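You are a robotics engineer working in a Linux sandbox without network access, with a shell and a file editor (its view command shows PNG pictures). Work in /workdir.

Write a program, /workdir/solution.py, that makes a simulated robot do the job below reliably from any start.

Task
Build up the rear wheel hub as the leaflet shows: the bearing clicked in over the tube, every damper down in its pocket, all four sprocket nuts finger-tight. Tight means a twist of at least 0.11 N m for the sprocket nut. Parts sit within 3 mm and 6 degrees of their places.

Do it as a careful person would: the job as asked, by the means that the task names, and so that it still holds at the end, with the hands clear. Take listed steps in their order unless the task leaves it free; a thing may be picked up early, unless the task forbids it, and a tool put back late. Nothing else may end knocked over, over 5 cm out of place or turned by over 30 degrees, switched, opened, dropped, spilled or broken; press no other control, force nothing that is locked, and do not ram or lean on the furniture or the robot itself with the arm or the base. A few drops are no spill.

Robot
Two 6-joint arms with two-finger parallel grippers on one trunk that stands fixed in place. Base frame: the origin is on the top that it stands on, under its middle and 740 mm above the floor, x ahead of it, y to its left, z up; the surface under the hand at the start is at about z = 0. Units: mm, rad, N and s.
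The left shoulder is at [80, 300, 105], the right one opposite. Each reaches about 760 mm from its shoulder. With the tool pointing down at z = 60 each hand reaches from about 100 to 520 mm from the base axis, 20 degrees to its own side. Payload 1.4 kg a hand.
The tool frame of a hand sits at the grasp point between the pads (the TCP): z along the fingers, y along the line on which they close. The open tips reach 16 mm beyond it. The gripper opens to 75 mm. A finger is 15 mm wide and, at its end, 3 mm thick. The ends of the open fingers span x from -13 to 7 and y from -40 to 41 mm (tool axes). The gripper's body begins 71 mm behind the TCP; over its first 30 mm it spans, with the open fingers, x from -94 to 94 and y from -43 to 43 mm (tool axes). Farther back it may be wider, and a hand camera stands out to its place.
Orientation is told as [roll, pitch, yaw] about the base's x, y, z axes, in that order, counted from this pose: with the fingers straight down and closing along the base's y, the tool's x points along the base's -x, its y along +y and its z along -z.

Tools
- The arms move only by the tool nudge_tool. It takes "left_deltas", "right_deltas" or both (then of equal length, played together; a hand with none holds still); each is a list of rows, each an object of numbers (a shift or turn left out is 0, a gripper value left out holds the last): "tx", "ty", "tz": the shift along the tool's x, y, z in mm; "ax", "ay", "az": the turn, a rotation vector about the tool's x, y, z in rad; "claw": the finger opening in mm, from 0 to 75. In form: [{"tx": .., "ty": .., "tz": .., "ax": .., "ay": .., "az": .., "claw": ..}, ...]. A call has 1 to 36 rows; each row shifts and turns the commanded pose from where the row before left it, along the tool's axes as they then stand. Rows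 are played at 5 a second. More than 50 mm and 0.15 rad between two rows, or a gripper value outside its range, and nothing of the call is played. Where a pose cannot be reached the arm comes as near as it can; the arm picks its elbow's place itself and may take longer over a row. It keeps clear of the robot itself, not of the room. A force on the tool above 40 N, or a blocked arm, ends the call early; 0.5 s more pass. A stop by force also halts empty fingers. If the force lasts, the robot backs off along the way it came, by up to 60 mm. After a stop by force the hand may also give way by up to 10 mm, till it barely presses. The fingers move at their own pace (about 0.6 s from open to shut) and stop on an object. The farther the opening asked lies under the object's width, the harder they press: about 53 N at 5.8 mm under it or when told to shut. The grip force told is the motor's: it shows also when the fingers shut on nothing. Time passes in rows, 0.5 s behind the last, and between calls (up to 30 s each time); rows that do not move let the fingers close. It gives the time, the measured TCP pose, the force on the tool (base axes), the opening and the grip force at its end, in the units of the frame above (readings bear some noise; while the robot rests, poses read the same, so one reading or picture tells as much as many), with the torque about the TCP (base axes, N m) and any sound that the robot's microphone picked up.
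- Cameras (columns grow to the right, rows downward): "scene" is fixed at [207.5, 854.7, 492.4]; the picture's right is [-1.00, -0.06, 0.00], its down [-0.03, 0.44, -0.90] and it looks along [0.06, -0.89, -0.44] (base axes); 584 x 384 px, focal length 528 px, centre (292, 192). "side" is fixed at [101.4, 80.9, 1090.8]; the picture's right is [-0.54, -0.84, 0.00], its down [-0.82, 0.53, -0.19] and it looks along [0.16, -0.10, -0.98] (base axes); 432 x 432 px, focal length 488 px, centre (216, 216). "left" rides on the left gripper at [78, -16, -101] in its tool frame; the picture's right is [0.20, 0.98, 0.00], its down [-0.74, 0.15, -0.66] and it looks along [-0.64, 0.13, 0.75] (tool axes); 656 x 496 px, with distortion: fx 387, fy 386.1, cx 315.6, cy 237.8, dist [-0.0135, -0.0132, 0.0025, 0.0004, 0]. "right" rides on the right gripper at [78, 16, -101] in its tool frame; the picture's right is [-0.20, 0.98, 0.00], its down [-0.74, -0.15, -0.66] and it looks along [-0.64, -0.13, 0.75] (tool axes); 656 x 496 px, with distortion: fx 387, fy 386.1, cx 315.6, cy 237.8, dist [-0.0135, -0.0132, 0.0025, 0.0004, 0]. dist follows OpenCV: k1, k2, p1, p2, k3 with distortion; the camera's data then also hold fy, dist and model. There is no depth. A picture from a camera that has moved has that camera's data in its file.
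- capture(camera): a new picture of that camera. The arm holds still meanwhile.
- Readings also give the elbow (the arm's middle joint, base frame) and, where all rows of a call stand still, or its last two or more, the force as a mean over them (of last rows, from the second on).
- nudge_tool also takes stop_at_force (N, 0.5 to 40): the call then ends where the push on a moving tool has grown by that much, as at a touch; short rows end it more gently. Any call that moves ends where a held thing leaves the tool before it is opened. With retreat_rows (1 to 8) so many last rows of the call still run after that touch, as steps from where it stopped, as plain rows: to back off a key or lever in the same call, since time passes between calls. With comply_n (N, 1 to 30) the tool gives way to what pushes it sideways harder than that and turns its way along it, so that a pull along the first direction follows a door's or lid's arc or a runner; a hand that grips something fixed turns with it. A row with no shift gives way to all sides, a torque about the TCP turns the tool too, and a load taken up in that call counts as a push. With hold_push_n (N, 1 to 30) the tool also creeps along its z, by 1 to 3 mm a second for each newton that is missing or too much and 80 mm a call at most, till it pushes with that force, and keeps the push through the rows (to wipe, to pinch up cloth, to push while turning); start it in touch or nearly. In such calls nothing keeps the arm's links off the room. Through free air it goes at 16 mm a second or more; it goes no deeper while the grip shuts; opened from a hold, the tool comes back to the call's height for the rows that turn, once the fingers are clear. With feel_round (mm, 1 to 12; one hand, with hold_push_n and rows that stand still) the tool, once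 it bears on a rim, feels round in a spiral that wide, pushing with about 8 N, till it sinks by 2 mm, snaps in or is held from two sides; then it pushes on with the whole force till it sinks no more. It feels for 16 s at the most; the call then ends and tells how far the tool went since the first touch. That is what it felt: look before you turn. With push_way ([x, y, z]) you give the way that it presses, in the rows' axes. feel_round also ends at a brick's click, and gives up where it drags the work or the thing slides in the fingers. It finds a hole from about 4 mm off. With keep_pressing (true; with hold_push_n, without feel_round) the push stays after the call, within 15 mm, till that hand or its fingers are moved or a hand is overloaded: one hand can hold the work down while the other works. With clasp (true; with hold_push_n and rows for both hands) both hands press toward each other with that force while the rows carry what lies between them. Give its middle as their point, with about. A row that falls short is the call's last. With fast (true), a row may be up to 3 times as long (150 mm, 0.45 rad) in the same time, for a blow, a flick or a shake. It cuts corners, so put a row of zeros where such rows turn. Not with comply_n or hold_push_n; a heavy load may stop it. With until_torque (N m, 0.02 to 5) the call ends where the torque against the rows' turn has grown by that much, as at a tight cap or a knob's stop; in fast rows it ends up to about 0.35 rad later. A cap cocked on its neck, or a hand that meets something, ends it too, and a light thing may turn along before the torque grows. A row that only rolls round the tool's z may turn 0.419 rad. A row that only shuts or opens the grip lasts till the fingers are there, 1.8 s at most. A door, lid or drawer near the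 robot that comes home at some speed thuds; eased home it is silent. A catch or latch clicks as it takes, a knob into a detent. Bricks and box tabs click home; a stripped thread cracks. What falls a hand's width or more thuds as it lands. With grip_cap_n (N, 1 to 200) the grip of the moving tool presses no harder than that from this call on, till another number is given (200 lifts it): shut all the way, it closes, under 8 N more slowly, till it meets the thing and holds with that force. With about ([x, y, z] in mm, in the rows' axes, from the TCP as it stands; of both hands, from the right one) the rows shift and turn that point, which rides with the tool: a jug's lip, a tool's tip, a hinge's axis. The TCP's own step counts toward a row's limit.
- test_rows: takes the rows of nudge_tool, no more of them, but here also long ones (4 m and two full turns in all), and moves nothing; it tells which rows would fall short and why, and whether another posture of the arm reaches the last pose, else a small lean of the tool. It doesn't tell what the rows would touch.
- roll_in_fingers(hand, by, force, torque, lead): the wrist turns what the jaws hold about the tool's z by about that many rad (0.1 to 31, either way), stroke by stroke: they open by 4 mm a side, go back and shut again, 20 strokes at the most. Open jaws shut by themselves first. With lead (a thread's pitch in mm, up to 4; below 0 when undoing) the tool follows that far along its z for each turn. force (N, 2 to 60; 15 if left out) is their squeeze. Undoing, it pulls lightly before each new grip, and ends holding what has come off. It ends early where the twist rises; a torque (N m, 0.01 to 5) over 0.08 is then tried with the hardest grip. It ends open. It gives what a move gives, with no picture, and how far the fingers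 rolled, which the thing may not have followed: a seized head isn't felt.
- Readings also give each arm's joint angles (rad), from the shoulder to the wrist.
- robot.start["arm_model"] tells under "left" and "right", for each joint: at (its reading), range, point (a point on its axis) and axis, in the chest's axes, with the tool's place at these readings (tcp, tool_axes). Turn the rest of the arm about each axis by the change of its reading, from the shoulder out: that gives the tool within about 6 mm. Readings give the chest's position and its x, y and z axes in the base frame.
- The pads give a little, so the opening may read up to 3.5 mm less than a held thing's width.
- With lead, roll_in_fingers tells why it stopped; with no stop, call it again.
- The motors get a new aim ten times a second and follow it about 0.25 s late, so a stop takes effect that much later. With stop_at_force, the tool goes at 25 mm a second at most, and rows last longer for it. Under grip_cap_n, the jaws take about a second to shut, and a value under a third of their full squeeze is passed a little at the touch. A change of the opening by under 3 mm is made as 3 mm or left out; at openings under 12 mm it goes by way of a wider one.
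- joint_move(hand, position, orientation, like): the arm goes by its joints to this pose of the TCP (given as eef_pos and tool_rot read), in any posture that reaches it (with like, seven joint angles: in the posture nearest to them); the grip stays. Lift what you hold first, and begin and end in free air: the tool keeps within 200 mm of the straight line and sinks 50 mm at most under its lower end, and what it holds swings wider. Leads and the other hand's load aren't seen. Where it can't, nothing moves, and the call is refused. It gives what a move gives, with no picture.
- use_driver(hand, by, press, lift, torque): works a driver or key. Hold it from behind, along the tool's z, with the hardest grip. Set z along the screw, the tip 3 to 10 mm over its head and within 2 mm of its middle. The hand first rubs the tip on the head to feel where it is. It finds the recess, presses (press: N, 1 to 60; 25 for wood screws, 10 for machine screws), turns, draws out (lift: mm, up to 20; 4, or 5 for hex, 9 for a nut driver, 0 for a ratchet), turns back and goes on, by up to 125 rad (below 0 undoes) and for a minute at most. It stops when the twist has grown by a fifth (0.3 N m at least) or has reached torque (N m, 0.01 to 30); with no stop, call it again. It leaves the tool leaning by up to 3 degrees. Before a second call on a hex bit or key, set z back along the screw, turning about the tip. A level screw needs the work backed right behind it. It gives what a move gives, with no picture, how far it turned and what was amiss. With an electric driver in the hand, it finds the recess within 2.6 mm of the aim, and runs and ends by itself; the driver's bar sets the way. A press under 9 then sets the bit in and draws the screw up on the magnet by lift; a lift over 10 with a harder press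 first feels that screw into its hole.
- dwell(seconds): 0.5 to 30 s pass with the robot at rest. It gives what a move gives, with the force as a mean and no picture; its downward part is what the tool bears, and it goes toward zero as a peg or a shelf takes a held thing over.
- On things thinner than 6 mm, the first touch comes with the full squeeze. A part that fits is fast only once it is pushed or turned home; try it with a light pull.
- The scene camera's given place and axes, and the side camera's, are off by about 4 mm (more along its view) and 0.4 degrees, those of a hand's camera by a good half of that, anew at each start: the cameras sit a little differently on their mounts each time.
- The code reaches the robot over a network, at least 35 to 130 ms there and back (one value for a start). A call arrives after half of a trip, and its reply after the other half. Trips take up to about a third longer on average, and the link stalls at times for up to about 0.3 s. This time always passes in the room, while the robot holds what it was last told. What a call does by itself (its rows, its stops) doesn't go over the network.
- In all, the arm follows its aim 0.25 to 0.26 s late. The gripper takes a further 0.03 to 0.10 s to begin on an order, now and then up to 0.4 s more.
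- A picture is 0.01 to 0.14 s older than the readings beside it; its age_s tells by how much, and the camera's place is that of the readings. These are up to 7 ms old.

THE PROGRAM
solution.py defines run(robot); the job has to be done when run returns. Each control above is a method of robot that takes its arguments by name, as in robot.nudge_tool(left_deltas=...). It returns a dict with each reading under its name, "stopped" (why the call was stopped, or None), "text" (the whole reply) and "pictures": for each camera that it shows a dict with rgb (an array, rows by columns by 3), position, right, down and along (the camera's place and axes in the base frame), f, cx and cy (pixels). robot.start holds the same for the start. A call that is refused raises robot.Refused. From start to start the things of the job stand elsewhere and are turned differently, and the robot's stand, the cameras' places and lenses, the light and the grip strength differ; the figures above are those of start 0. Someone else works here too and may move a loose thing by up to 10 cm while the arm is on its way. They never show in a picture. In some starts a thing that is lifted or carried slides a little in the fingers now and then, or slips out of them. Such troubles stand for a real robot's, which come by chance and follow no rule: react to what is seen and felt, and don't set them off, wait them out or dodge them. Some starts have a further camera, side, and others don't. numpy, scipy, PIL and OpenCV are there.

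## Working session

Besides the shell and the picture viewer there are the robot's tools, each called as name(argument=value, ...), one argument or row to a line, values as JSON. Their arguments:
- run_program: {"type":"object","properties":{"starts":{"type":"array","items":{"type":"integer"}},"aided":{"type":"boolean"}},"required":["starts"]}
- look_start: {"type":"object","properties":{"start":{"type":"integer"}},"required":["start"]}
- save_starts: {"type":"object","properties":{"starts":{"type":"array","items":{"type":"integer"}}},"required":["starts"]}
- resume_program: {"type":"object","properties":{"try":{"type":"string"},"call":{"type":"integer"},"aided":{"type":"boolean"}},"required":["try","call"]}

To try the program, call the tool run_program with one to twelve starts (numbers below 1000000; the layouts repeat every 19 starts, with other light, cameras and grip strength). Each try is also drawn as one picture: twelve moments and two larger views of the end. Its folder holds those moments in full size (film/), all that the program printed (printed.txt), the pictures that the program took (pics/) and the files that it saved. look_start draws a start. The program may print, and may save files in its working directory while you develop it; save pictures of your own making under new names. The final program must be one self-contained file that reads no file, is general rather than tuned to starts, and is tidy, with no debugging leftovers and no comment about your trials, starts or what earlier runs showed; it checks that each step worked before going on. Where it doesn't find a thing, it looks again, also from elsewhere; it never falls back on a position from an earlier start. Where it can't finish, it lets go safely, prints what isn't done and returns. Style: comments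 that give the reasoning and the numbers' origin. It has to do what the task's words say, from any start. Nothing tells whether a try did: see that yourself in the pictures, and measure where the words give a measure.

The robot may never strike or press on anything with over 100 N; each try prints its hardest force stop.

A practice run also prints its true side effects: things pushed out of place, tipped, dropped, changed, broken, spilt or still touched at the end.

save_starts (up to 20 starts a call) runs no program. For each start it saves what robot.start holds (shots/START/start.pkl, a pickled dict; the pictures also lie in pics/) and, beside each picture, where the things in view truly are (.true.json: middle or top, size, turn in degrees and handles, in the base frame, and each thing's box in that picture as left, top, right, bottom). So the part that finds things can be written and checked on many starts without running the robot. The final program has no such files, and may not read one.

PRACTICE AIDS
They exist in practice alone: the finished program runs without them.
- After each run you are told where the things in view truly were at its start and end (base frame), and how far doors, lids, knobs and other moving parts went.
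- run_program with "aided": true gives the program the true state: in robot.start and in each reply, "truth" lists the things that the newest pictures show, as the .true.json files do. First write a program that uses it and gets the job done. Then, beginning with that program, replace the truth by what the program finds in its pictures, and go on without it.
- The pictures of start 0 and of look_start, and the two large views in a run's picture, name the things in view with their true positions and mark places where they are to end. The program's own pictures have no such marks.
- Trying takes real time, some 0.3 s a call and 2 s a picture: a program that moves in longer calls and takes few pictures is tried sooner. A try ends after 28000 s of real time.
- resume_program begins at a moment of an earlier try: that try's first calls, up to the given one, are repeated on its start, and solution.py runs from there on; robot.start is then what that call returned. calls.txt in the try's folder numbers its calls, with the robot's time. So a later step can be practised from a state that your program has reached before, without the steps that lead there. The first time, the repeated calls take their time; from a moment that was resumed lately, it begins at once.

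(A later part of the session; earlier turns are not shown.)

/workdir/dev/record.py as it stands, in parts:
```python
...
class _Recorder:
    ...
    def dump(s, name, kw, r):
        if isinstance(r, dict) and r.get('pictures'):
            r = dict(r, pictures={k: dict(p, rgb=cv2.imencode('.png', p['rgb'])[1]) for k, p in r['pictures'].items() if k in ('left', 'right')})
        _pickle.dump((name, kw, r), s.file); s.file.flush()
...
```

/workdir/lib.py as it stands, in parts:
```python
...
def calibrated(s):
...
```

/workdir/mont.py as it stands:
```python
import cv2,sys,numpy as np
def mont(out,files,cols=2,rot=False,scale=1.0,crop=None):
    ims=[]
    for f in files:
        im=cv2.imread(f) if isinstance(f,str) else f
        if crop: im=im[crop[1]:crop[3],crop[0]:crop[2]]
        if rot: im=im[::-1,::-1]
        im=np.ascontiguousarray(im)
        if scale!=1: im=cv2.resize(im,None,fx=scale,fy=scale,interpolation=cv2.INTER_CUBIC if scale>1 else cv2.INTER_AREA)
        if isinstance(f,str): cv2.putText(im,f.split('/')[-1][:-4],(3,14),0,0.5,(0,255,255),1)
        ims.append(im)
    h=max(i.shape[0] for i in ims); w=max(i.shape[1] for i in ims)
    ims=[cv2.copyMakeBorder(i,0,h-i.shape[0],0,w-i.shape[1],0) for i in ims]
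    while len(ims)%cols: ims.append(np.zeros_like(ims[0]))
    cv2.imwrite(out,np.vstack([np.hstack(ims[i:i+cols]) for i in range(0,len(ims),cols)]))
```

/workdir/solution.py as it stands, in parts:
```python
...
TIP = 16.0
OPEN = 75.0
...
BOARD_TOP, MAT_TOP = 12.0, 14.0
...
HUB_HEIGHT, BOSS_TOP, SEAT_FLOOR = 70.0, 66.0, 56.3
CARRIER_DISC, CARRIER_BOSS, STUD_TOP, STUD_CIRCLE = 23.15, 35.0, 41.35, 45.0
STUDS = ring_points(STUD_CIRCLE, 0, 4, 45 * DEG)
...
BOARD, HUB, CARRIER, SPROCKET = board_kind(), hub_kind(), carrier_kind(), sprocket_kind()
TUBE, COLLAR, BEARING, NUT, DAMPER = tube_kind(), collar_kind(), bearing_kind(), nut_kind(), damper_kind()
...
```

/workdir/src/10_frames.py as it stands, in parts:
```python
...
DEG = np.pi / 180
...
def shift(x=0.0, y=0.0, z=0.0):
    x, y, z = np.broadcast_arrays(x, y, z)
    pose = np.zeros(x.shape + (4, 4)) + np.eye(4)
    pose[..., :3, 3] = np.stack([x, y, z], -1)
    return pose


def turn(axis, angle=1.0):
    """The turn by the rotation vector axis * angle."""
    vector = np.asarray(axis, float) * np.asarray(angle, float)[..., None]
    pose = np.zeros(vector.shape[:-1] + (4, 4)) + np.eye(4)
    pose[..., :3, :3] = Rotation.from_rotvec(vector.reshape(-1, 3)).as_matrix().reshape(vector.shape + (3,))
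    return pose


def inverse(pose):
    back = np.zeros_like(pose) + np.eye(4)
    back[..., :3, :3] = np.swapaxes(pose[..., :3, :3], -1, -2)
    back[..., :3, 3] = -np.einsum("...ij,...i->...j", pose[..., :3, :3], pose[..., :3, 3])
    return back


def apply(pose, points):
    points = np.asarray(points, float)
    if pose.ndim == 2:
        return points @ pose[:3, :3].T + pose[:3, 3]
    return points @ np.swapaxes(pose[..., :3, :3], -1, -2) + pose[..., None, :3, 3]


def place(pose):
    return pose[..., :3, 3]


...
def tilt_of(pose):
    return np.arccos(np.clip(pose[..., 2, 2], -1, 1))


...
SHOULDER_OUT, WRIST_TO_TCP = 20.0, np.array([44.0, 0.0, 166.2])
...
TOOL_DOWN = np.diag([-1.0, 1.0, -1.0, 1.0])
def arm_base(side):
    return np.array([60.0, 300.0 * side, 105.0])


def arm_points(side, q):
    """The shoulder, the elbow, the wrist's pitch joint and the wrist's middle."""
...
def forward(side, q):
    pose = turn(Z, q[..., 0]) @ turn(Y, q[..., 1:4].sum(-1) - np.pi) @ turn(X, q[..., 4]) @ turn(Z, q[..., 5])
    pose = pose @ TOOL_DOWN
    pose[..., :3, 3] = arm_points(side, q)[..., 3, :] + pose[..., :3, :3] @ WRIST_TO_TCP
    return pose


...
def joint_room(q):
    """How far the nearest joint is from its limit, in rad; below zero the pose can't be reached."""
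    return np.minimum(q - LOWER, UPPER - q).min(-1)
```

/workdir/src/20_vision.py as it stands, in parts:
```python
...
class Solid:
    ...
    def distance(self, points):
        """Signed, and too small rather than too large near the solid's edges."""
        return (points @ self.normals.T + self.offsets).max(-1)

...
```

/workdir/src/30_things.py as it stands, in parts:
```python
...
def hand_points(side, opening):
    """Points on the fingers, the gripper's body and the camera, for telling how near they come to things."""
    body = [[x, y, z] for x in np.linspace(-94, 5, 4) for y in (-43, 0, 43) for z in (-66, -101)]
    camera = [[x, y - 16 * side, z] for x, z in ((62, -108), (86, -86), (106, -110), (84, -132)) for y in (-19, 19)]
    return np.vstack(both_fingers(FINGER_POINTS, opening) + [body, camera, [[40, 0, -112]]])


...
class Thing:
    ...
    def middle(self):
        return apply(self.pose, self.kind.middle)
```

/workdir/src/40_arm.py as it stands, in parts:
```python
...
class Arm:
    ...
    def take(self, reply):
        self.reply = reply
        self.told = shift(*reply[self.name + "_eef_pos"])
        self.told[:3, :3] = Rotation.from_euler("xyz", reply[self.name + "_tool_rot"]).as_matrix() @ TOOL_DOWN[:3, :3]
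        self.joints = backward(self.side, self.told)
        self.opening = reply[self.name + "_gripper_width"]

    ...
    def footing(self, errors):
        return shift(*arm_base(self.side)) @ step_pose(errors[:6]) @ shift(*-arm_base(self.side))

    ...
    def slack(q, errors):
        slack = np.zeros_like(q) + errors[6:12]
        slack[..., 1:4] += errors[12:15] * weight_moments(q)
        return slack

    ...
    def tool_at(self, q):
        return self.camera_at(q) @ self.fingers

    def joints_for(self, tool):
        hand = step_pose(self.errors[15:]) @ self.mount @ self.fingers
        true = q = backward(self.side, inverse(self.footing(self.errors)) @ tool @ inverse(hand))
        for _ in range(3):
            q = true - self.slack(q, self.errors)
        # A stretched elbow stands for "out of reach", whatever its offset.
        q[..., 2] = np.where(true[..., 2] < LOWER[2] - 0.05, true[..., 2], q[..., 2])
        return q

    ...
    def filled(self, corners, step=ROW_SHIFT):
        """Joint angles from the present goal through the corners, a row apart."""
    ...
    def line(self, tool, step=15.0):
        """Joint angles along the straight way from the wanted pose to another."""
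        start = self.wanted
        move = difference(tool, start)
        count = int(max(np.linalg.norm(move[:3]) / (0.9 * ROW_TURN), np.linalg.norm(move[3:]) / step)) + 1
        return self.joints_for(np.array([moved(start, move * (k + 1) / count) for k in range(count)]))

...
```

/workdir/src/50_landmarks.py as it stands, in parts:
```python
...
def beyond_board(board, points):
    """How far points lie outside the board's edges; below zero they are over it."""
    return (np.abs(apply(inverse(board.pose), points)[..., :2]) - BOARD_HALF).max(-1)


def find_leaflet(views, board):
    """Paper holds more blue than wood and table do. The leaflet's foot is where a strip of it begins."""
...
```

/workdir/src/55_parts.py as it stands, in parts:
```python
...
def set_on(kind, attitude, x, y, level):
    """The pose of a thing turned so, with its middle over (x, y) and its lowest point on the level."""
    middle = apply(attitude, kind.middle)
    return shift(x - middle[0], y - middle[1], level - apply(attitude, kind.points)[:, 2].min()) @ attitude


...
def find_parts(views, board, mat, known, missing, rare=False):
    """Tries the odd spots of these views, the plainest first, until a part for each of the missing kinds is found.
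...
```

```bash
cd /workdir && cat > src/60_room.py <<'E'
# ---------------------------------------------------------------- keeping clear of things

FAR = 45.0  # gaps beyond this aren't told apart
TRAVEL_GAP = 18.0  # the arm cuts corners and sags by about a centimetre
TRAVEL_FLOOR = 42.0  # with that gap, above the tallest loose part, wherever someone may have put it


def lifted(q, angle):
    """The arm swung up about its shoulder. That works where the wrist's limit keeps a level hand from rising."""
    return np.maximum(q - angle * np.eye(6)[1], [-9, -1.0, -9, -9, -9, -9])


class Room:
    """All that is known to stand on the table."""

    def __init__(self):
        self.things = [Thing(STAND, np.eye(4))]

    def besides(self, *these):
        return [thing for thing in self.things if thing not in these]

    def gaps(self, points, without=(), floor=0.0):
        flat = points.reshape(-1, 3)
        gaps = np.minimum(flat[:, 2] - floor, 2 * FAR)
        for thing in self.besides(*without):
            corners = apply(thing.pose, thing.kind.points)
            near = np.flatnonzero(((flat > corners.min(0) - 2 * FAR) & (flat < corners.max(0) + 2 * FAR)).all(1))
            local = apply(inverse(thing.pose), flat[near])
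            for solid in thing.kind.bulk:
                close = np.linalg.norm(local - solid.middle, axis=1) - solid.radius < gaps[near]
                gaps[near[close]] = np.minimum(gaps[near[close]], solid.distance(local[close]))
        return gaps.reshape(points.shape[:-1])

    def clearance(self, arm, q, opening, without=(), load=None, floor=0.0):
        """The least gap of the hand, the forearm and a load's points, for each set of joint angles."""
        points = hand_points(arm.side, opening)
        # The form is known less well far from the tips: 4 mm less at 100 mm.
        radii = 0.04 * (TIP - points[:, 2])
        points, radii = np.vstack([points, [-WRIST_TO_TCP[0], 0, -120]]), np.r_[radii, 36]
        if load is not None:
            points, radii = np.vstack([points, load]), np.r_[radii, np.zeros(len(load))]
        _, elbow, pitch, wrist = np.moveaxis(arm.links(q), -2, 0)
        links = np.stack([elbow, (elbow + pitch) / 2, pitch, wrist], -2)
        gaps = self.gaps(np.concatenate([apply(arm.tool_at(q), points), links], -2), without, floor)
        return np.minimum(gaps - np.r_[radii, 55, 45, 50, 55], FAR).min(-1)

    def routes(self, arm, goal, opening):
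        """Ways by the joints from the arm's present goal to another, the clear and short ones first."""
        load = apply(arm.hold, arm.held.kind.points) if arm.held else None
        start, tight = arm.goal, []
        ways = [[goal]] + [[lifted(start, up), lifted(goal, down), goal] for up, down in SWINGS]
        ways += [[lifted(start, 0.3), np.r_[start[0], HIGH, start[4:]], np.r_[goal[0], HIGH, goal[4:]], lifted(goal, 0.3), goal]]
        for corners in ways:
            path = np.vstack([start, arm.filled(corners, 14.0)])
            gaps = self.clearance(arm, path, opening, [arm.held], load, TRAVEL_FLOOR)
            along = np.r_[0, np.cumsum(np.linalg.norm(np.diff(place(forward(arm.side, path)), axis=0), axis=1))]
            # Both ends may be tight, but the way has to open out from them.
            needed = np.minimum(np.minimum(gaps[0] + 0.15 * along, gaps[-1] + 0.15 * (along[-1] - along)) - 2, TRAVEL_GAP)
            if (gaps >= needed).all():
                yield corners
            else:
                tight.append(((needed - gaps).max(), len(tight), corners))
        yield from (corners for lack, _, corners in sorted(tight) if lack < 10)


SWINGS = sorted(((up, down) for up in (0, 0.12, 0.25, 0.45) for down in (0, 0.12, 0.25, 0.45) if up + down), key=sum)
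HIGH = [-0.45, 1.8, 1.35]  # shoulder, elbow and wrist with the tips some 220 mm up
E
cat > src/65_plans.py <<'E'
# ---------------------------------------------------------------- how to hold a part

class Grip:
    """A way to hold a part, in the part's frame.

    The fingers close on point, along the y axis turned by yaw, and their tips reach overlap beyond it.
    The tool leans by lean about that closing line. slack is how much wider than width they come down.
    """

    def __init__(self, point, yaw, overlap, lean, width, slack=12.0, cost=0.0):
        self.lean, self.width, self.opening = lean * DEG, width, min(width + slack, OPEN)
        self.closing = turn(Z, yaw * DEG)[:3, 1]
        self.cost = cost + (lean / 16) ** 2
        # The pad's middle moves toward -x as the fin widens.
        self.tool = shift(*point) @ turn(Z, yaw * DEG) @ TOOL_DOWN @ turn(Y, self.lean) @ shift(0.3 * overlap - 0.5, 0, overlap - TIP)


def leans(most, step=8):
    return range(-most, most + 1, step)


def damper_grips(height, overlap, leans):
    """Across one block from its inner face to its rim, or along it from the slot to its end."""
    across = [Grip((37.9, 12.8 * side, height), 103 * side + half, overlap, lean, 31.7)
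              for side in (1, -1) for half in (0, 180) for lean in leans]
    along = [Grip((41.5, 21.5 * side, height), half, overlap, lean, 31.0, 7.0, 1.5)
             for side in (1, -1) for half in (0, 180) for lean in leans]
    return across + along


# Grips that leave a part's lower end free to enter its seat.
FINE_GRIPS = {
    TUBE: [Grip((0, 0, 36), 0, 5, lean, 19.0) for lean in leans(24)],
    BEARING: [Grip((0, 0, 9.5), 0, 3, lean, 36.6) for lean in leans(16)],
    DAMPER: damper_grips(15, 4, leans(24)),
    CARRIER: [Grip((0, 0, 30), 0, 4, lean, 47.5, 12.0) for lean in leans(16, 4)],
    # Through two neighbouring lightening holes, whose nearest edges are 44.6 mm apart.
    SPROCKET: [Grip((24.05, 24.05, 3), 45 + half, 2.5, lean, 48.0, 15.0) for half in (0, 180) for lean in leans(8, 4)],
    NUT: [Grip((0, 0, 8.5), 0, 4, lean, 12.8) for lean in leans(16)],
    COLLAR: [Grip((0, 0, 20), 0, 4, lean, 21.7) for lean in leans(24)],
}
# Grips from any side, to stand up a part that lies.
ANY_LEAN = range(-180, 180, 6)
ROUGH_GRIPS = {
    TUBE: [Grip((0, 0, 28), 0, 3.5, lean, 19.0) for lean in ANY_LEAN],
    BEARING: [Grip((0, 0, 6), 0, 2.5, lean, 36.6) for lean in ANY_LEAN],
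    DAMPER: damper_grips(11, 4, range(-180, 180, 15)),
    NUT: [Grip((0, 0, 7.5), yaw, 2, lean, width) for yaw, width in ((0, 12.8), (30, 14.7)) for lean in ANY_LEAN],
    COLLAR: [Grip((0, 0, 14), 0, 3.5, lean, 21.7) for lean in ANY_LEAN],
}
HOVER = 42.0  # how far back along the tool a part is looked at before it is taken
OVER_MOUTH = 8.0  # how far above its seat's mouth a part has to go straight


def symmetries(kind):
    count = kind.folds or 24
    turns = turn(Z, np.arange(count) * 2 * np.pi / count)
    return np.vstack([turns, turns @ shift(z=kind.height) @ ON_HEAD]) if kind in (TUBE, BEARING, COLLAR) else turns


class Seat:
    """Where a part goes. mouths: its poses in the base's frame as it is about to enter; any of them will do.

    entry: how deep it is taken in the fingers. depth: how deep it ends.
    """

    def __init__(self, base, mouths, entry, depth):
        self.base, self.mouths, self.entry, self.depth = base, np.array(mouths), entry, depth


class Plan:
    """An arm takes a part with a grip, and brings it to end: a mouth of its seat, or a pose on the table."""

    def __init__(self, cost, arm, grip, symmetry, end, seat=None):
        self.cost, self.arm, self.grip, self.symmetry, self.end, self.seat = cost, arm, grip, symmetry, end, seat


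class Planner:
    def __init__(self, room, arms):
        self.room, self.arms = room, arms

    def ease(self, arm, stages, opening, without):
        """A cost for passing through tool poses (stages, options): infinite if out of reach or too near a thing."""
        costs = np.full(stages.shape[1], np.inf)
        # Steeper than 70 degrees the gripper's body would meet the table anyway.
        able = np.flatnonzero(stages[0, :, 2, 2] < -0.34)
        if len(able):
            q = arm.joints_for(stages[:, able])
            room = joint_room(q).min(0)
            able, q, room = able[room > 0.03], q[:, room > 0.03], room[room > 0.03]
        if len(able):
            gaps = self.room.clearance(arm, q, opening, without)
            cost = 0.06 / room + 2 / np.maximum(gaps[0], 0.1) + 8 / np.maximum(gaps[-1], 0.1) + 0.05 * q[0, :, 5] ** 2
            costs[able] = np.where(gaps.min(0) > 0.8, cost, np.inf)
        return costs

    def taking(self, arm, grip, poses, part):
        tools = poses @ grip.tool
        costs = self.ease(arm, tools @ shift(z=[[0], [-12], [-HOVER]]), grip.opening, [part])
        # Fingers that close on a slope shove the part before they hold it.
        return costs + 3 * tools[:, 2, 1] ** 2 + 2 * tools[:, 2, 0] ** 2

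    def seating(self, arm, grip, seat, part):
        tools = seat.base.pose @ seat.mouths @ grip.tool
        return self.ease(arm, shift(z=[[-seat.entry], [OVER_MOUTH]]) @ tools, grip.width + 5, [part]) + grip.cost

    def direct(self, part, seat):
        """The plans that bring a part to its seat in one go, the best first."""
        plans, turns = [], symmetries(part.kind)
        for arm in self.arms:
            for grip in FINE_GRIPS[part.kind]:
                ends = self.seating(arm, grip, seat, part)
                if np.isfinite(ends.min()):
                    costs = self.taking(arm, grip, part.pose @ turns, part) + ends.min()
                    plans += [Plan(costs[k], arm, grip, turns[k], seat.mouths[ends.argmin()], seat) for k in np.argsort(costs)[:2]]
        return sorted((plan for plan in plans if np.isfinite(plan.cost)), key=lambda plan: plan.cost)

    def free_spots(self, part, board):
        """Level places between the arms with room for a hand around the part, the roomiest first."""
        spots = np.array([[x, y, 0.0] for x in range(150, 461, 20) for y in range(-220, 281, 20)])
        outside, radius = beyond_board(board, spots), np.linalg.norm(part.kind.points[:, :2] - part.kind.middle[:2], axis=1).max()
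        spots[:, 2] = np.where(outside < 0, BOARD_TOP, 0)
        free = np.minimum(self.room.gaps(spots + [0, 0, 8], [part, board], -100), np.abs(outside) + 25) - radius
        merit = np.minimum(free, 45) - 0.08 * np.max([np.linalg.norm(spots - arm_base(side), axis=1) for side in (1, -1)], 0)
        chosen = []
        for spot in spots[[k for k in np.argsort(-merit) if free[k] > 26]]:
            if all(np.linalg.norm(spot - other) > 50 for other in chosen):
                chosen.append(spot)
        return chosen[:7]

    def relayed(self, part, seat, board):
        """The plans that put a part down elsewhere, more upright or within reach of the other arm."""
        kind, turns, yaws = part.kind, symmetries(part.kind), turn(Z, np.arange(24) * 15 * DEG)
        lying = min(tilt_of(part.pose @ turns)) > 60 * DEG
        takes = []
        for arm in self.arms:
            own = []
            for grip in (ROUGH_GRIPS if lying else FINE_GRIPS)[kind]:
                costs = self.taking(arm, grip, part.pose @ turns, part)
                own.append((costs.min() + grip.cost * (0.25 if lying else 0.5), len(own), arm, grip, turns[costs.argmin()]))
            takes += [take for take in sorted(own)[:4] if np.isfinite(take[0])]
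        seatings = [(arm, grip, self.seating(arm, grip, seat, part).min()) for arm in self.arms for grip in FINE_GRIPS[kind]]
        seatings = sorted((one for one in seatings if np.isfinite(one[2])), key=lambda one: one[2])[:6]
        plans = []
        for spot in self.free_spots(part, board):
            upright = np.array([set_on(kind, yaw, *spot) for yaw in yaws])
            onward = np.min([self.taking(arm, grip, upright, part) + cost for arm, grip, cost in seatings] + [np.full(24, 30.0)], 0)
            if kind is not DAMPER:
                onward[:] = np.sort(onward)[4]
            for cost, _, arm, grip, symmetry in takes:
                # What is left of the tilt, the part makes up by itself as it is let go.
                for left in (0, 10, 20, 30, 45, 70, 90, 110) if lying else (0,):
                    attitudes = yaws @ turn(grip.closing, -np.sign(grip.lean) * left * DEG)
                    ends = np.array([set_on(kind, attitude, spot[0], spot[1], spot[2] + 0.5) for attitude in attitudes])
                    costs = self.ease(arm, shift(z=[[0], [25]]) @ ends @ grip.tool, grip.opening, [part]) + onward
                    if np.isfinite(costs.min()):
                        plans.append(Plan(cost + costs.min() + left / 5, arm, grip, symmetry, ends[costs.argmin()]))
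                        break
        return sorted(plans, key=lambda plan: plan.cost)
E
python3 - <<'E'
p='/workdir/src/40_arm.py'; s=open(p).read()
s=s.replace('''    def joints_for(self, tool):''','''    def links(self, q):
        return apply(self.footing(self.errors), arm_points(self.side, q + self.slack(q, self.errors)))

    def joints_for(self, tool):''')
open(p,'w').write(s)
E
cat >> lib.py <<'E'
def bench_for(s):
    """room with the parts found in a recorded survey (cached)"""
    import os
    arms,views,L,T,W=calibrated(s); board=L[BOARD]; room=Room()
    room.things+=[board,L[HUB],L[CARRIER],L[SPROCKET],find_leaflet(views,board)]
    f=f'/workdir/runs/007_start{s}/parts.pkl'
    if not os.path.exists(f):
        F=find_parts(views,board,L[HUB].pose,room.besides(board),[TUBE,BEARING,COLLAR]+[DAMPER,NUT]*4)
        pickle.dump([(p.kind.name,p.pose) for p in F],open(f,'wb'))
    K={k.name:k for k in RESTS}; parts=[Thing(K[n],p) for n,p in pickle.load(open(f,'rb'))]
    room.things+=parts
    return arms,room,L,parts
E
cat > t6.py <<'E'
from lib import *
import sys
def note(*a): pass
import lib; lib.note=note
def show(p,part): 
    T=part.pose@p.symmetry@p.grip.tool
    return '%s lean %d cost %.1f pick-tilt %d'%(p.arm.name,round(p.grip.lean/DEG),p.cost,180-tilt_of(T)/DEG)+('' if p.seat else ' -> %s tilt %d'%(apply(p.end,part.kind.middle).round(),tilt_of(p.end)/DEG))
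for s in sys.argv[1:]:
    arms,room,L,parts=bench_for(s); P=Planner(room,arms); hub,car,spr=L[HUB],L[CARRIER],L[SPROCKET]
    print('==',s,int(s)%19,place(hub.pose).round())
    rnd=lambda z:shift(z=z)@turn(Z,np.arange(24)*15*DEG); four=lambda z:shift(z=z)@turn(Z,np.arange(4)*90*DEG)
    def go(part,seat,home):
        t=time.time(); d=P.direct(part,seat); out=show(d[0],part) if d else '-'
        if not d or d[0].cost>6:
            if part.kind in RESTS: r=P.relayed(part,seat,L[BOARD]); out+=' | relay '+(show(r[0],part) if r else 'NONE')
        print('  ',part.kind.name,part.middle.round(),int(tilt_of(part.pose)/DEG),out,'%.0fs'%(time.time()-t)); part.pose=home
    of=lambda k:[p for p in parts if p.kind is k]
    for p in of(TUBE): go(p,Seat(hub,rnd(SEAT_FLOOR),16,44),hub.pose@shift(z=12))
    for p in of(BEARING): go(p,Seat(hub,rnd(BOSS_TOP+4),3,9.7),hub.pose@shift(z=56))
    for k,p in enumerate(of(DAMPER)): go(p,Seat(hub,four(70)[k:],6,22),hub.pose@four(48)[k])
    go(car,Seat(hub,four(70),14,15),hub.pose@shift(z=55))
    go(spr,Seat(car,four(STUD_TOP),16,18),car.pose@shift(z=23.15))
    for k,p in enumerate(of(NUT)): go(p,Seat(car,shift(*STUDS[k]+[0,0,STUD_TOP])@rnd(0),12,12),car.pose@shift(*STUDS[k]+[0,0,29]))
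    for p in of(COLLAR): go(p,Seat(car,rnd(35.2),9,12),car.pose@shift(z=25))
E
(python3 t6.py 29 23 24 25 26 > v/o1.txt 2>&1 & python3 t6.py 37 35 34 27 31 > v/o2.txt 2>&1; wait); cat v/o1.txt v/o2.txt
```

```text
== 29 10 [309. 157.  14.]
   tube [177.  31.  21.] 0 left lean 0 cost 2.6 pick-tilt 0 0s
   bearing [194. -45.  13.] 20 left lean 0 cost 2.4 pick-tilt 20 0s
   damper [ 279. -226.   19.] 15 right lean -24 cost 4.7 pick-tilt 9 0s
   damper [305. -57.  24.] 0 left lean 0 cost 1.9 pick-tilt 0 0s
   damper [ 401. -235.   10.] 0 right lean 24 cost 7.9 pick-tilt 23 | relay right lean 0 cost 3.2 pick-tilt 0 -> [150. -20.  10.] tilt 0 1s
   damper [492. 105.  18.] 18 - | relay left lean -24 cost 5.3 pick-tilt 5 -> [270.   0.  22.] tilt 0 1s
   carrier [273. 317.  33.] 0 left lean -4 cost 1.2 pick-tilt 4 0s
   sprocket [385. 430.  29.] 0 left lean 0 cost 2.1 pick-tilt 0 0s
   nut [373.  24.  17.] 0 left lean 0 cost 2.6 pick-tilt 0 0s
   nut [134.  73.   6.] 0 left lean 0 cost 2.3 pick-tilt 0 0s
   nut [ 201. -211.    7.] 100 - | relay NONE 1s
   nut [501. 207.   8.] 100 - | relay left lean -108 cost 30.4 pick-tilt 7 -> [250.   0.  23.] tilt 70 1s
   collar [ 253. -142.   26.] 0 left lean 8 cost 2.3 pick-tilt 7 0s
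== 23 4 [317. -88.  14.]
   tube [180. -44.   8.] 89 - | relay left lean -84 cost 17.7 pick-tilt 6 -> [150. -60.  24.] tilt 29 2s
   bearing [ 112. -123.    6.] 0 right lean 0 cost 2.2 pick-tilt 0 0s
   damper [454. -78.  22.] 0 right lean 0 cost 2.5 pick-tilt 0 0s
   damper [ 448. -195.   21.] 0 right lean 0 cost 2.1 pick-tilt 0 0s
   damper [ 485. -390.   22.] 0 right lean -8 cost 2.2 pick-tilt 8 0s
   damper [ 452. -473.   16.] 23 right lean -16 cost 3.5 pick-tilt 21 0s
   carrier [280.  71.  33.] 0 right lean -8 cost 1.7 pick-tilt 8 0s
   sprocket [391. 185.  29.] 0 left lean -8 cost 3.6 pick-tilt 8 0s
   nut [ 201. -205.    6.] 0 right lean -16 cost 4.6 pick-tilt 16 0s
   nut [419.  17.  19.] 0 left lean -8 cost 3.2 pick-tilt 7 0s
   nut [ 292. -384.   19.] 0 right lean 0 cost 2.5 pick-tilt 0 0s
   collar [ 239. -346.   24.] 0 right lean -8 cost 1.8 pick-tilt 7 0s
== 24 5 [311.   7.  14.]
   tube [173. -88.  20.] 0 right lean 0 cost 3.0 pick-tilt 0 0s
   bearing [114. -38.   7.] 0 right lean 0 cost 2.4 pick-tilt 0 0s
   damper [ 278. -250.   21.] 0 right lean 0 cost 1.9 pick-tilt 0 0s
   damper [ 369. -378.   17.] 20 right lean 0 cost 2.3 pick-tilt 20 0s
   damper [459. 125.  23.] 0 left lean 0 cost 2.2 pick-tilt 0 0s
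   damper [ 489. -192.   19.] 34 - | relay NONE 1s
   carrier [277. 168.  33.] 0 left lean -8 cost 1.6 pick-tilt 8 0s
   sprocket [390. 279.  29.] 0 left lean -4 cost 2.5 pick-tilt 4 0s
   nut [288. -96.  18.] 0 left lean 0 cost 4.2 pick-tilt 0 0s
   nut [148.  14.   7.] 0 left lean 0 cost 2.4 pick-tilt 0 0s
   nut [456.  46.  19.] 0 left lean -8 cost 3.2 pick-tilt 8 0s
   nut [ 479. -339.   19.] 179 - | relay right lean -150 cost 50.8 pick-tilt 30 -> [150.   0.  10.] tilt 110 2s
   collar [ 146. -262.   11.] 0 right lean 8 cost 2.9 pick-tilt 8 0s
== 25 6 [321.  51.  14.]
   tube [ 176. -121.   22.] 0 right lean 0 cost 3.4 pick-tilt 0 0s
   bearing [ 224. -170.   19.] 0 right lean 0 cost 2.5 pick-tilt 0 0s
   damper [ 303. -110.   24.] 0 right lean 0 cost 2.0 pick-tilt 0 0s
   damper [ 411. -302.   23.] 0 right lean 0 cost 2.0 pick-tilt 0 0s
   damper [429. -98.  23.] 0 right lean -8 cost 2.1 pick-tilt 8 0s
   damper [ 412. -214.   22.] 0 right lean 0 cost 2.0 pick-tilt 0 0s
   carrier [290. 212.  33.] 0 left lean -8 cost 1.7 pick-tilt 8 0s
   sprocket [405. 321.  29.] 0 left lean -4 cost 2.6 pick-tilt 3 0s
   nut [173.  15.   7.] 0 left lean -8 cost 2.9 pick-tilt 7 0s
   nut [437. 161.  18.] 0 left lean -8 cost 2.9 pick-tilt 7 0s
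   nut [ 504. -198.    7.] 0 right lean -8 cost 2.8 pick-tilt 8 0s
   nut [505. -28.   7.] 100 - | relay NONE 1s
   collar [ 195. -262.   12.] 0 right lean 8 cost 2.5 pick-tilt 7 0s
== 26 7 [309.   9.  14.]
   tube [ 176. -160.   10.] 89 - | relay right lean 42 cost 7.9 pick-tilt 48 -> [ 170. -140.   22.] tilt 0 2s
   bearing [192. -19.  12.] 20 right lean 0 cost 2.8 pick-tilt 20 0s
   damper [ 298. -336.   23.] 0 right lean 0 cost 1.9 pick-tilt 0 0s
   damper [ 290. -205.   22.] 0 right lean 0 cost 1.8 pick-tilt 0 0s
   damper [455.   3.  24.] 0 right lean -16 cost 3.1 pick-tilt 16 0s
   damper [ 470. -293.   23.] 0 right lean 0 cost 2.4 pick-tilt 0 0s
   carrier [276. 170.  33.] 0 left lean -8 cost 1.6 pick-tilt 8 0s
   sprocket [390. 281.  29.] 0 left lean -4 cost 2.5 pick-tilt 3 0s
   nut [ 298. -137.   19.] 0 right lean 8 cost 3.1 pick-tilt 8 0s
   nut [ 341. -257.   18.] 0 right lean 0 cost 2.6 pick-tilt 0 0s
   nut [415. -71.  19.] 0 right lean 0 cost 2.5 pick-tilt 0 0s
   nut [ 96. -37.   7.] 0 right lean 0 cost 3.3 pick-tilt 0 0s
   collar [ 194. -260.   12.] 0 right lean 0 cost 2.3 pick-tilt 0 0s
== 37 18 [327.  55.  14.]
   tube [190.  85.  22.] 0 left lean 0 cost 3.1 pick-tilt 0 0s
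   bearing [154. -30.   8.] 0 left lean 0 cost 2.3 pick-tilt 0 0s
   damper [ 384. -159.   23.] 0 right lean 0 cost 2.2 pick-tilt 0 0s
   damper [ 485. -209.   22.] 0 right lean -8 cost 2.5 pick-tilt 8 0s
   damper [ 278. -323.   19.] 28 right lean 0 cost 2.9 pick-tilt 28 0s
   carrier [293. 216.  33.] 0 left lean -8 cost 1.6 pick-tilt 8 0s
   sprocket [406. 327.  29.] 0 left lean -4 cost 2.6 pick-tilt 4 0s
   nut [ 241. -150.   19.] 0 left lean -16 cost 3.9 pick-tilt 16 0s
   nut [392. -88.  18.] 0 right lean 8 cost 4.2 pick-tilt 8 0s
   nut [ 450. -338.    7.] 0 right lean -8 cost 3.0 pick-tilt 8 0s
   nut [ 471. -100.   19.] 0 right lean -16 cost 4.0 pick-tilt 15 0s
   collar [ 196. -235.   11.] 90 - | relay right lean -60 cost 10.0 pick-tilt 30 -> [150.  80.  14.] tilt 9 3s
== 35 16 [265. -43.  14.]
   tube [ 126. -107.    9.] 89 - | relay right lean 54 cost 9.5 pick-tilt 36 -> [ 210. -160.   34.] tilt 0 2s
   bearing [ 89. -67.   8.] 0 left lean 0 cost 2.5 pick-tilt 0 0s
   damper [ 258. -249.   22.] 0 right lean 0 cost 1.7 pick-tilt 0 0s
   damper [392.  -9.  23.] 0 right lean -8 cost 2.1 pick-tilt 7 0s
   damper [ 438. -436.   11.] 0 right lean 0 cost 2.1 pick-tilt 0 0s
   damper [ 248. -429.   17.] 22 right lean 0 cost 2.2 pick-tilt 22 0s
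   carrier [230. 117.  33.] 0 left lean -8 cost 1.6 pick-tilt 8 0s
   sprocket [342. 229.  29.] 0 left lean -4 cost 2.5 pick-tilt 4 0s
   nut [384.  80.  19.] 0 left lean -8 cost 2.8 pick-tilt 8 0s
   nut [119.   4.   8.] 0 right lean 0 cost 2.4 pick-tilt 0 0s
   nut [ 383. -121.   20.] 0 right lean 0 cost 2.3 pick-tilt 0 0s
   nut [ 454. -288.    7.] 0 right lean -8 cost 2.6 pick-tilt 7 0s
   collar [ 226. -321.   24.] 0 right lean -8 cost 1.8 pick-tilt 8 0s
== 34 15 [302. -38.  14.]
   tube [ 205. -104.   34.] 0 right lean 0 cost 2.9 pick-tilt 0 0s
   bearing [124. -46.   9.] 0 right lean 0 cost 2.1 pick-tilt 0 0s
   damper [ 399. -234.   23.] 0 right lean 0 cost 1.7 pick-tilt 0 0s
   damper [421.   1.  23.] 0 right lean 0 cost 2.3 pick-tilt 0 0s
   damper [ 491. -352.   19.] 19 right lean 24 cost 5.3 pick-tilt 18 0s
   carrier [266. 122.  33.] 0 left lean -8 cost 1.7 pick-tilt 8 0s
   sprocket [378. 235.  29.] 0 left lean -4 cost 2.5 pick-tilt 4 0s
   nut [ 223. -192.   19.] 0 right lean 0 cost 2.8 pick-tilt 0 0s
   nut [ 279. -352.   18.] 0 right lean 0 cost 2.4 pick-tilt 0 0s
   nut [ 296. -219.   19.] 0 right lean 0 cost 2.3 pick-tilt 0 0s
   nut [ 457. -108.   20.] 0 right lean 0 cost 2.6 pick-tilt 0 0s
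   collar [ 171. -345.   14.] 0 right lean 0 cost 2.0 pick-tilt 0 0s
== 27 8 [267. -40.  14.]
   tube [ 141. -187.   22.] 0 right lean 0 cost 2.9 pick-tilt 0 0s
   bearing [ 225. -173.   18.] 0 right lean 0 cost 2.3 pick-tilt 0 0s
   damper [ 321. -225.   21.] 0 right lean 0 cost 1.8 pick-tilt 0 0s
   damper [431. -87.  22.] 0 right lean -8 cost 2.2 pick-tilt 7 0s
   damper [ 421. -372.   24.] 0 right lean 0 cost 1.8 pick-tilt 0 0s
   damper [ 242. -417.   19.] 19 right lean 0 cost 2.6 pick-tilt 19 0s
   carrier [229. 119.  33.] 0 left lean -8 cost 1.5 pick-tilt 8 0s
   sprocket [340. 233.  29.] 0 left lean -4 cost 2.4 pick-tilt 4 0s
   nut [352. 120.  18.] 0 left lean 0 cost 2.6 pick-tilt 0 0s
   nut [ 293. -386.   20.] 0 right lean 0 cost 2.5 pick-tilt 0 0s
   nut [387.  17.  18.] 0 right lean -8 cost 3.1 pick-tilt 7 0s
   nut [134. -67.   7.] 0 right lean 0 cost 2.7 pick-tilt 0 0s
   collar [ 148. -330.   11.] 0 right lean 8 cost 3.2 pick-tilt 8 0s
== 31 12 [314.  69.  14.]
   tube [ 155. -111.   22.] 0 left lean 0 cost 2.9 pick-tilt 0 0s
   bearing [ 202. -133.   12.] 22 left lean 0 cost 2.5 pick-tilt 22 0s
   damper [ 320. -159.   23.] 0 right lean -8 cost 2.6 pick-tilt 8 0s
   damper [ 388. -277.   23.] 0 right lean -8 cost 2.5 pick-tilt 8 0s
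   damper [460.  58.  22.] 0 left lean -8 cost 2.1 pick-tilt 8 0s
   damper [ 475. -228.   22.] 0 right lean -8 cost 3.0 pick-tilt 8 0s
   carrier [275. 228.  33.] 0 left lean -4 cost 1.2 pick-tilt 4 0s
   sprocket [386. 343.  29.] 0 left lean 0 cost 2.2 pick-tilt 0 0s
   nut [475. -47.  19.] 0 - | relay right lean -16 cost 5.0 pick-tilt 15 -> [150. -20.   7.] tilt 0 1s
   nut [ 506. -317.    7.] 0 right lean -16 cost 4.0 pick-tilt 16 0s
   nut [197.  36.   6.] 0 left lean 8 cost 3.0 pick-tilt 7 0s
   nut [459. 160.  19.] 0 left lean 0 cost 2.7 pick-tilt 0 0s
   collar [ 249. -266.   24.] 0 right lean -16 cost 2.8 pick-tilt 16 0s
```

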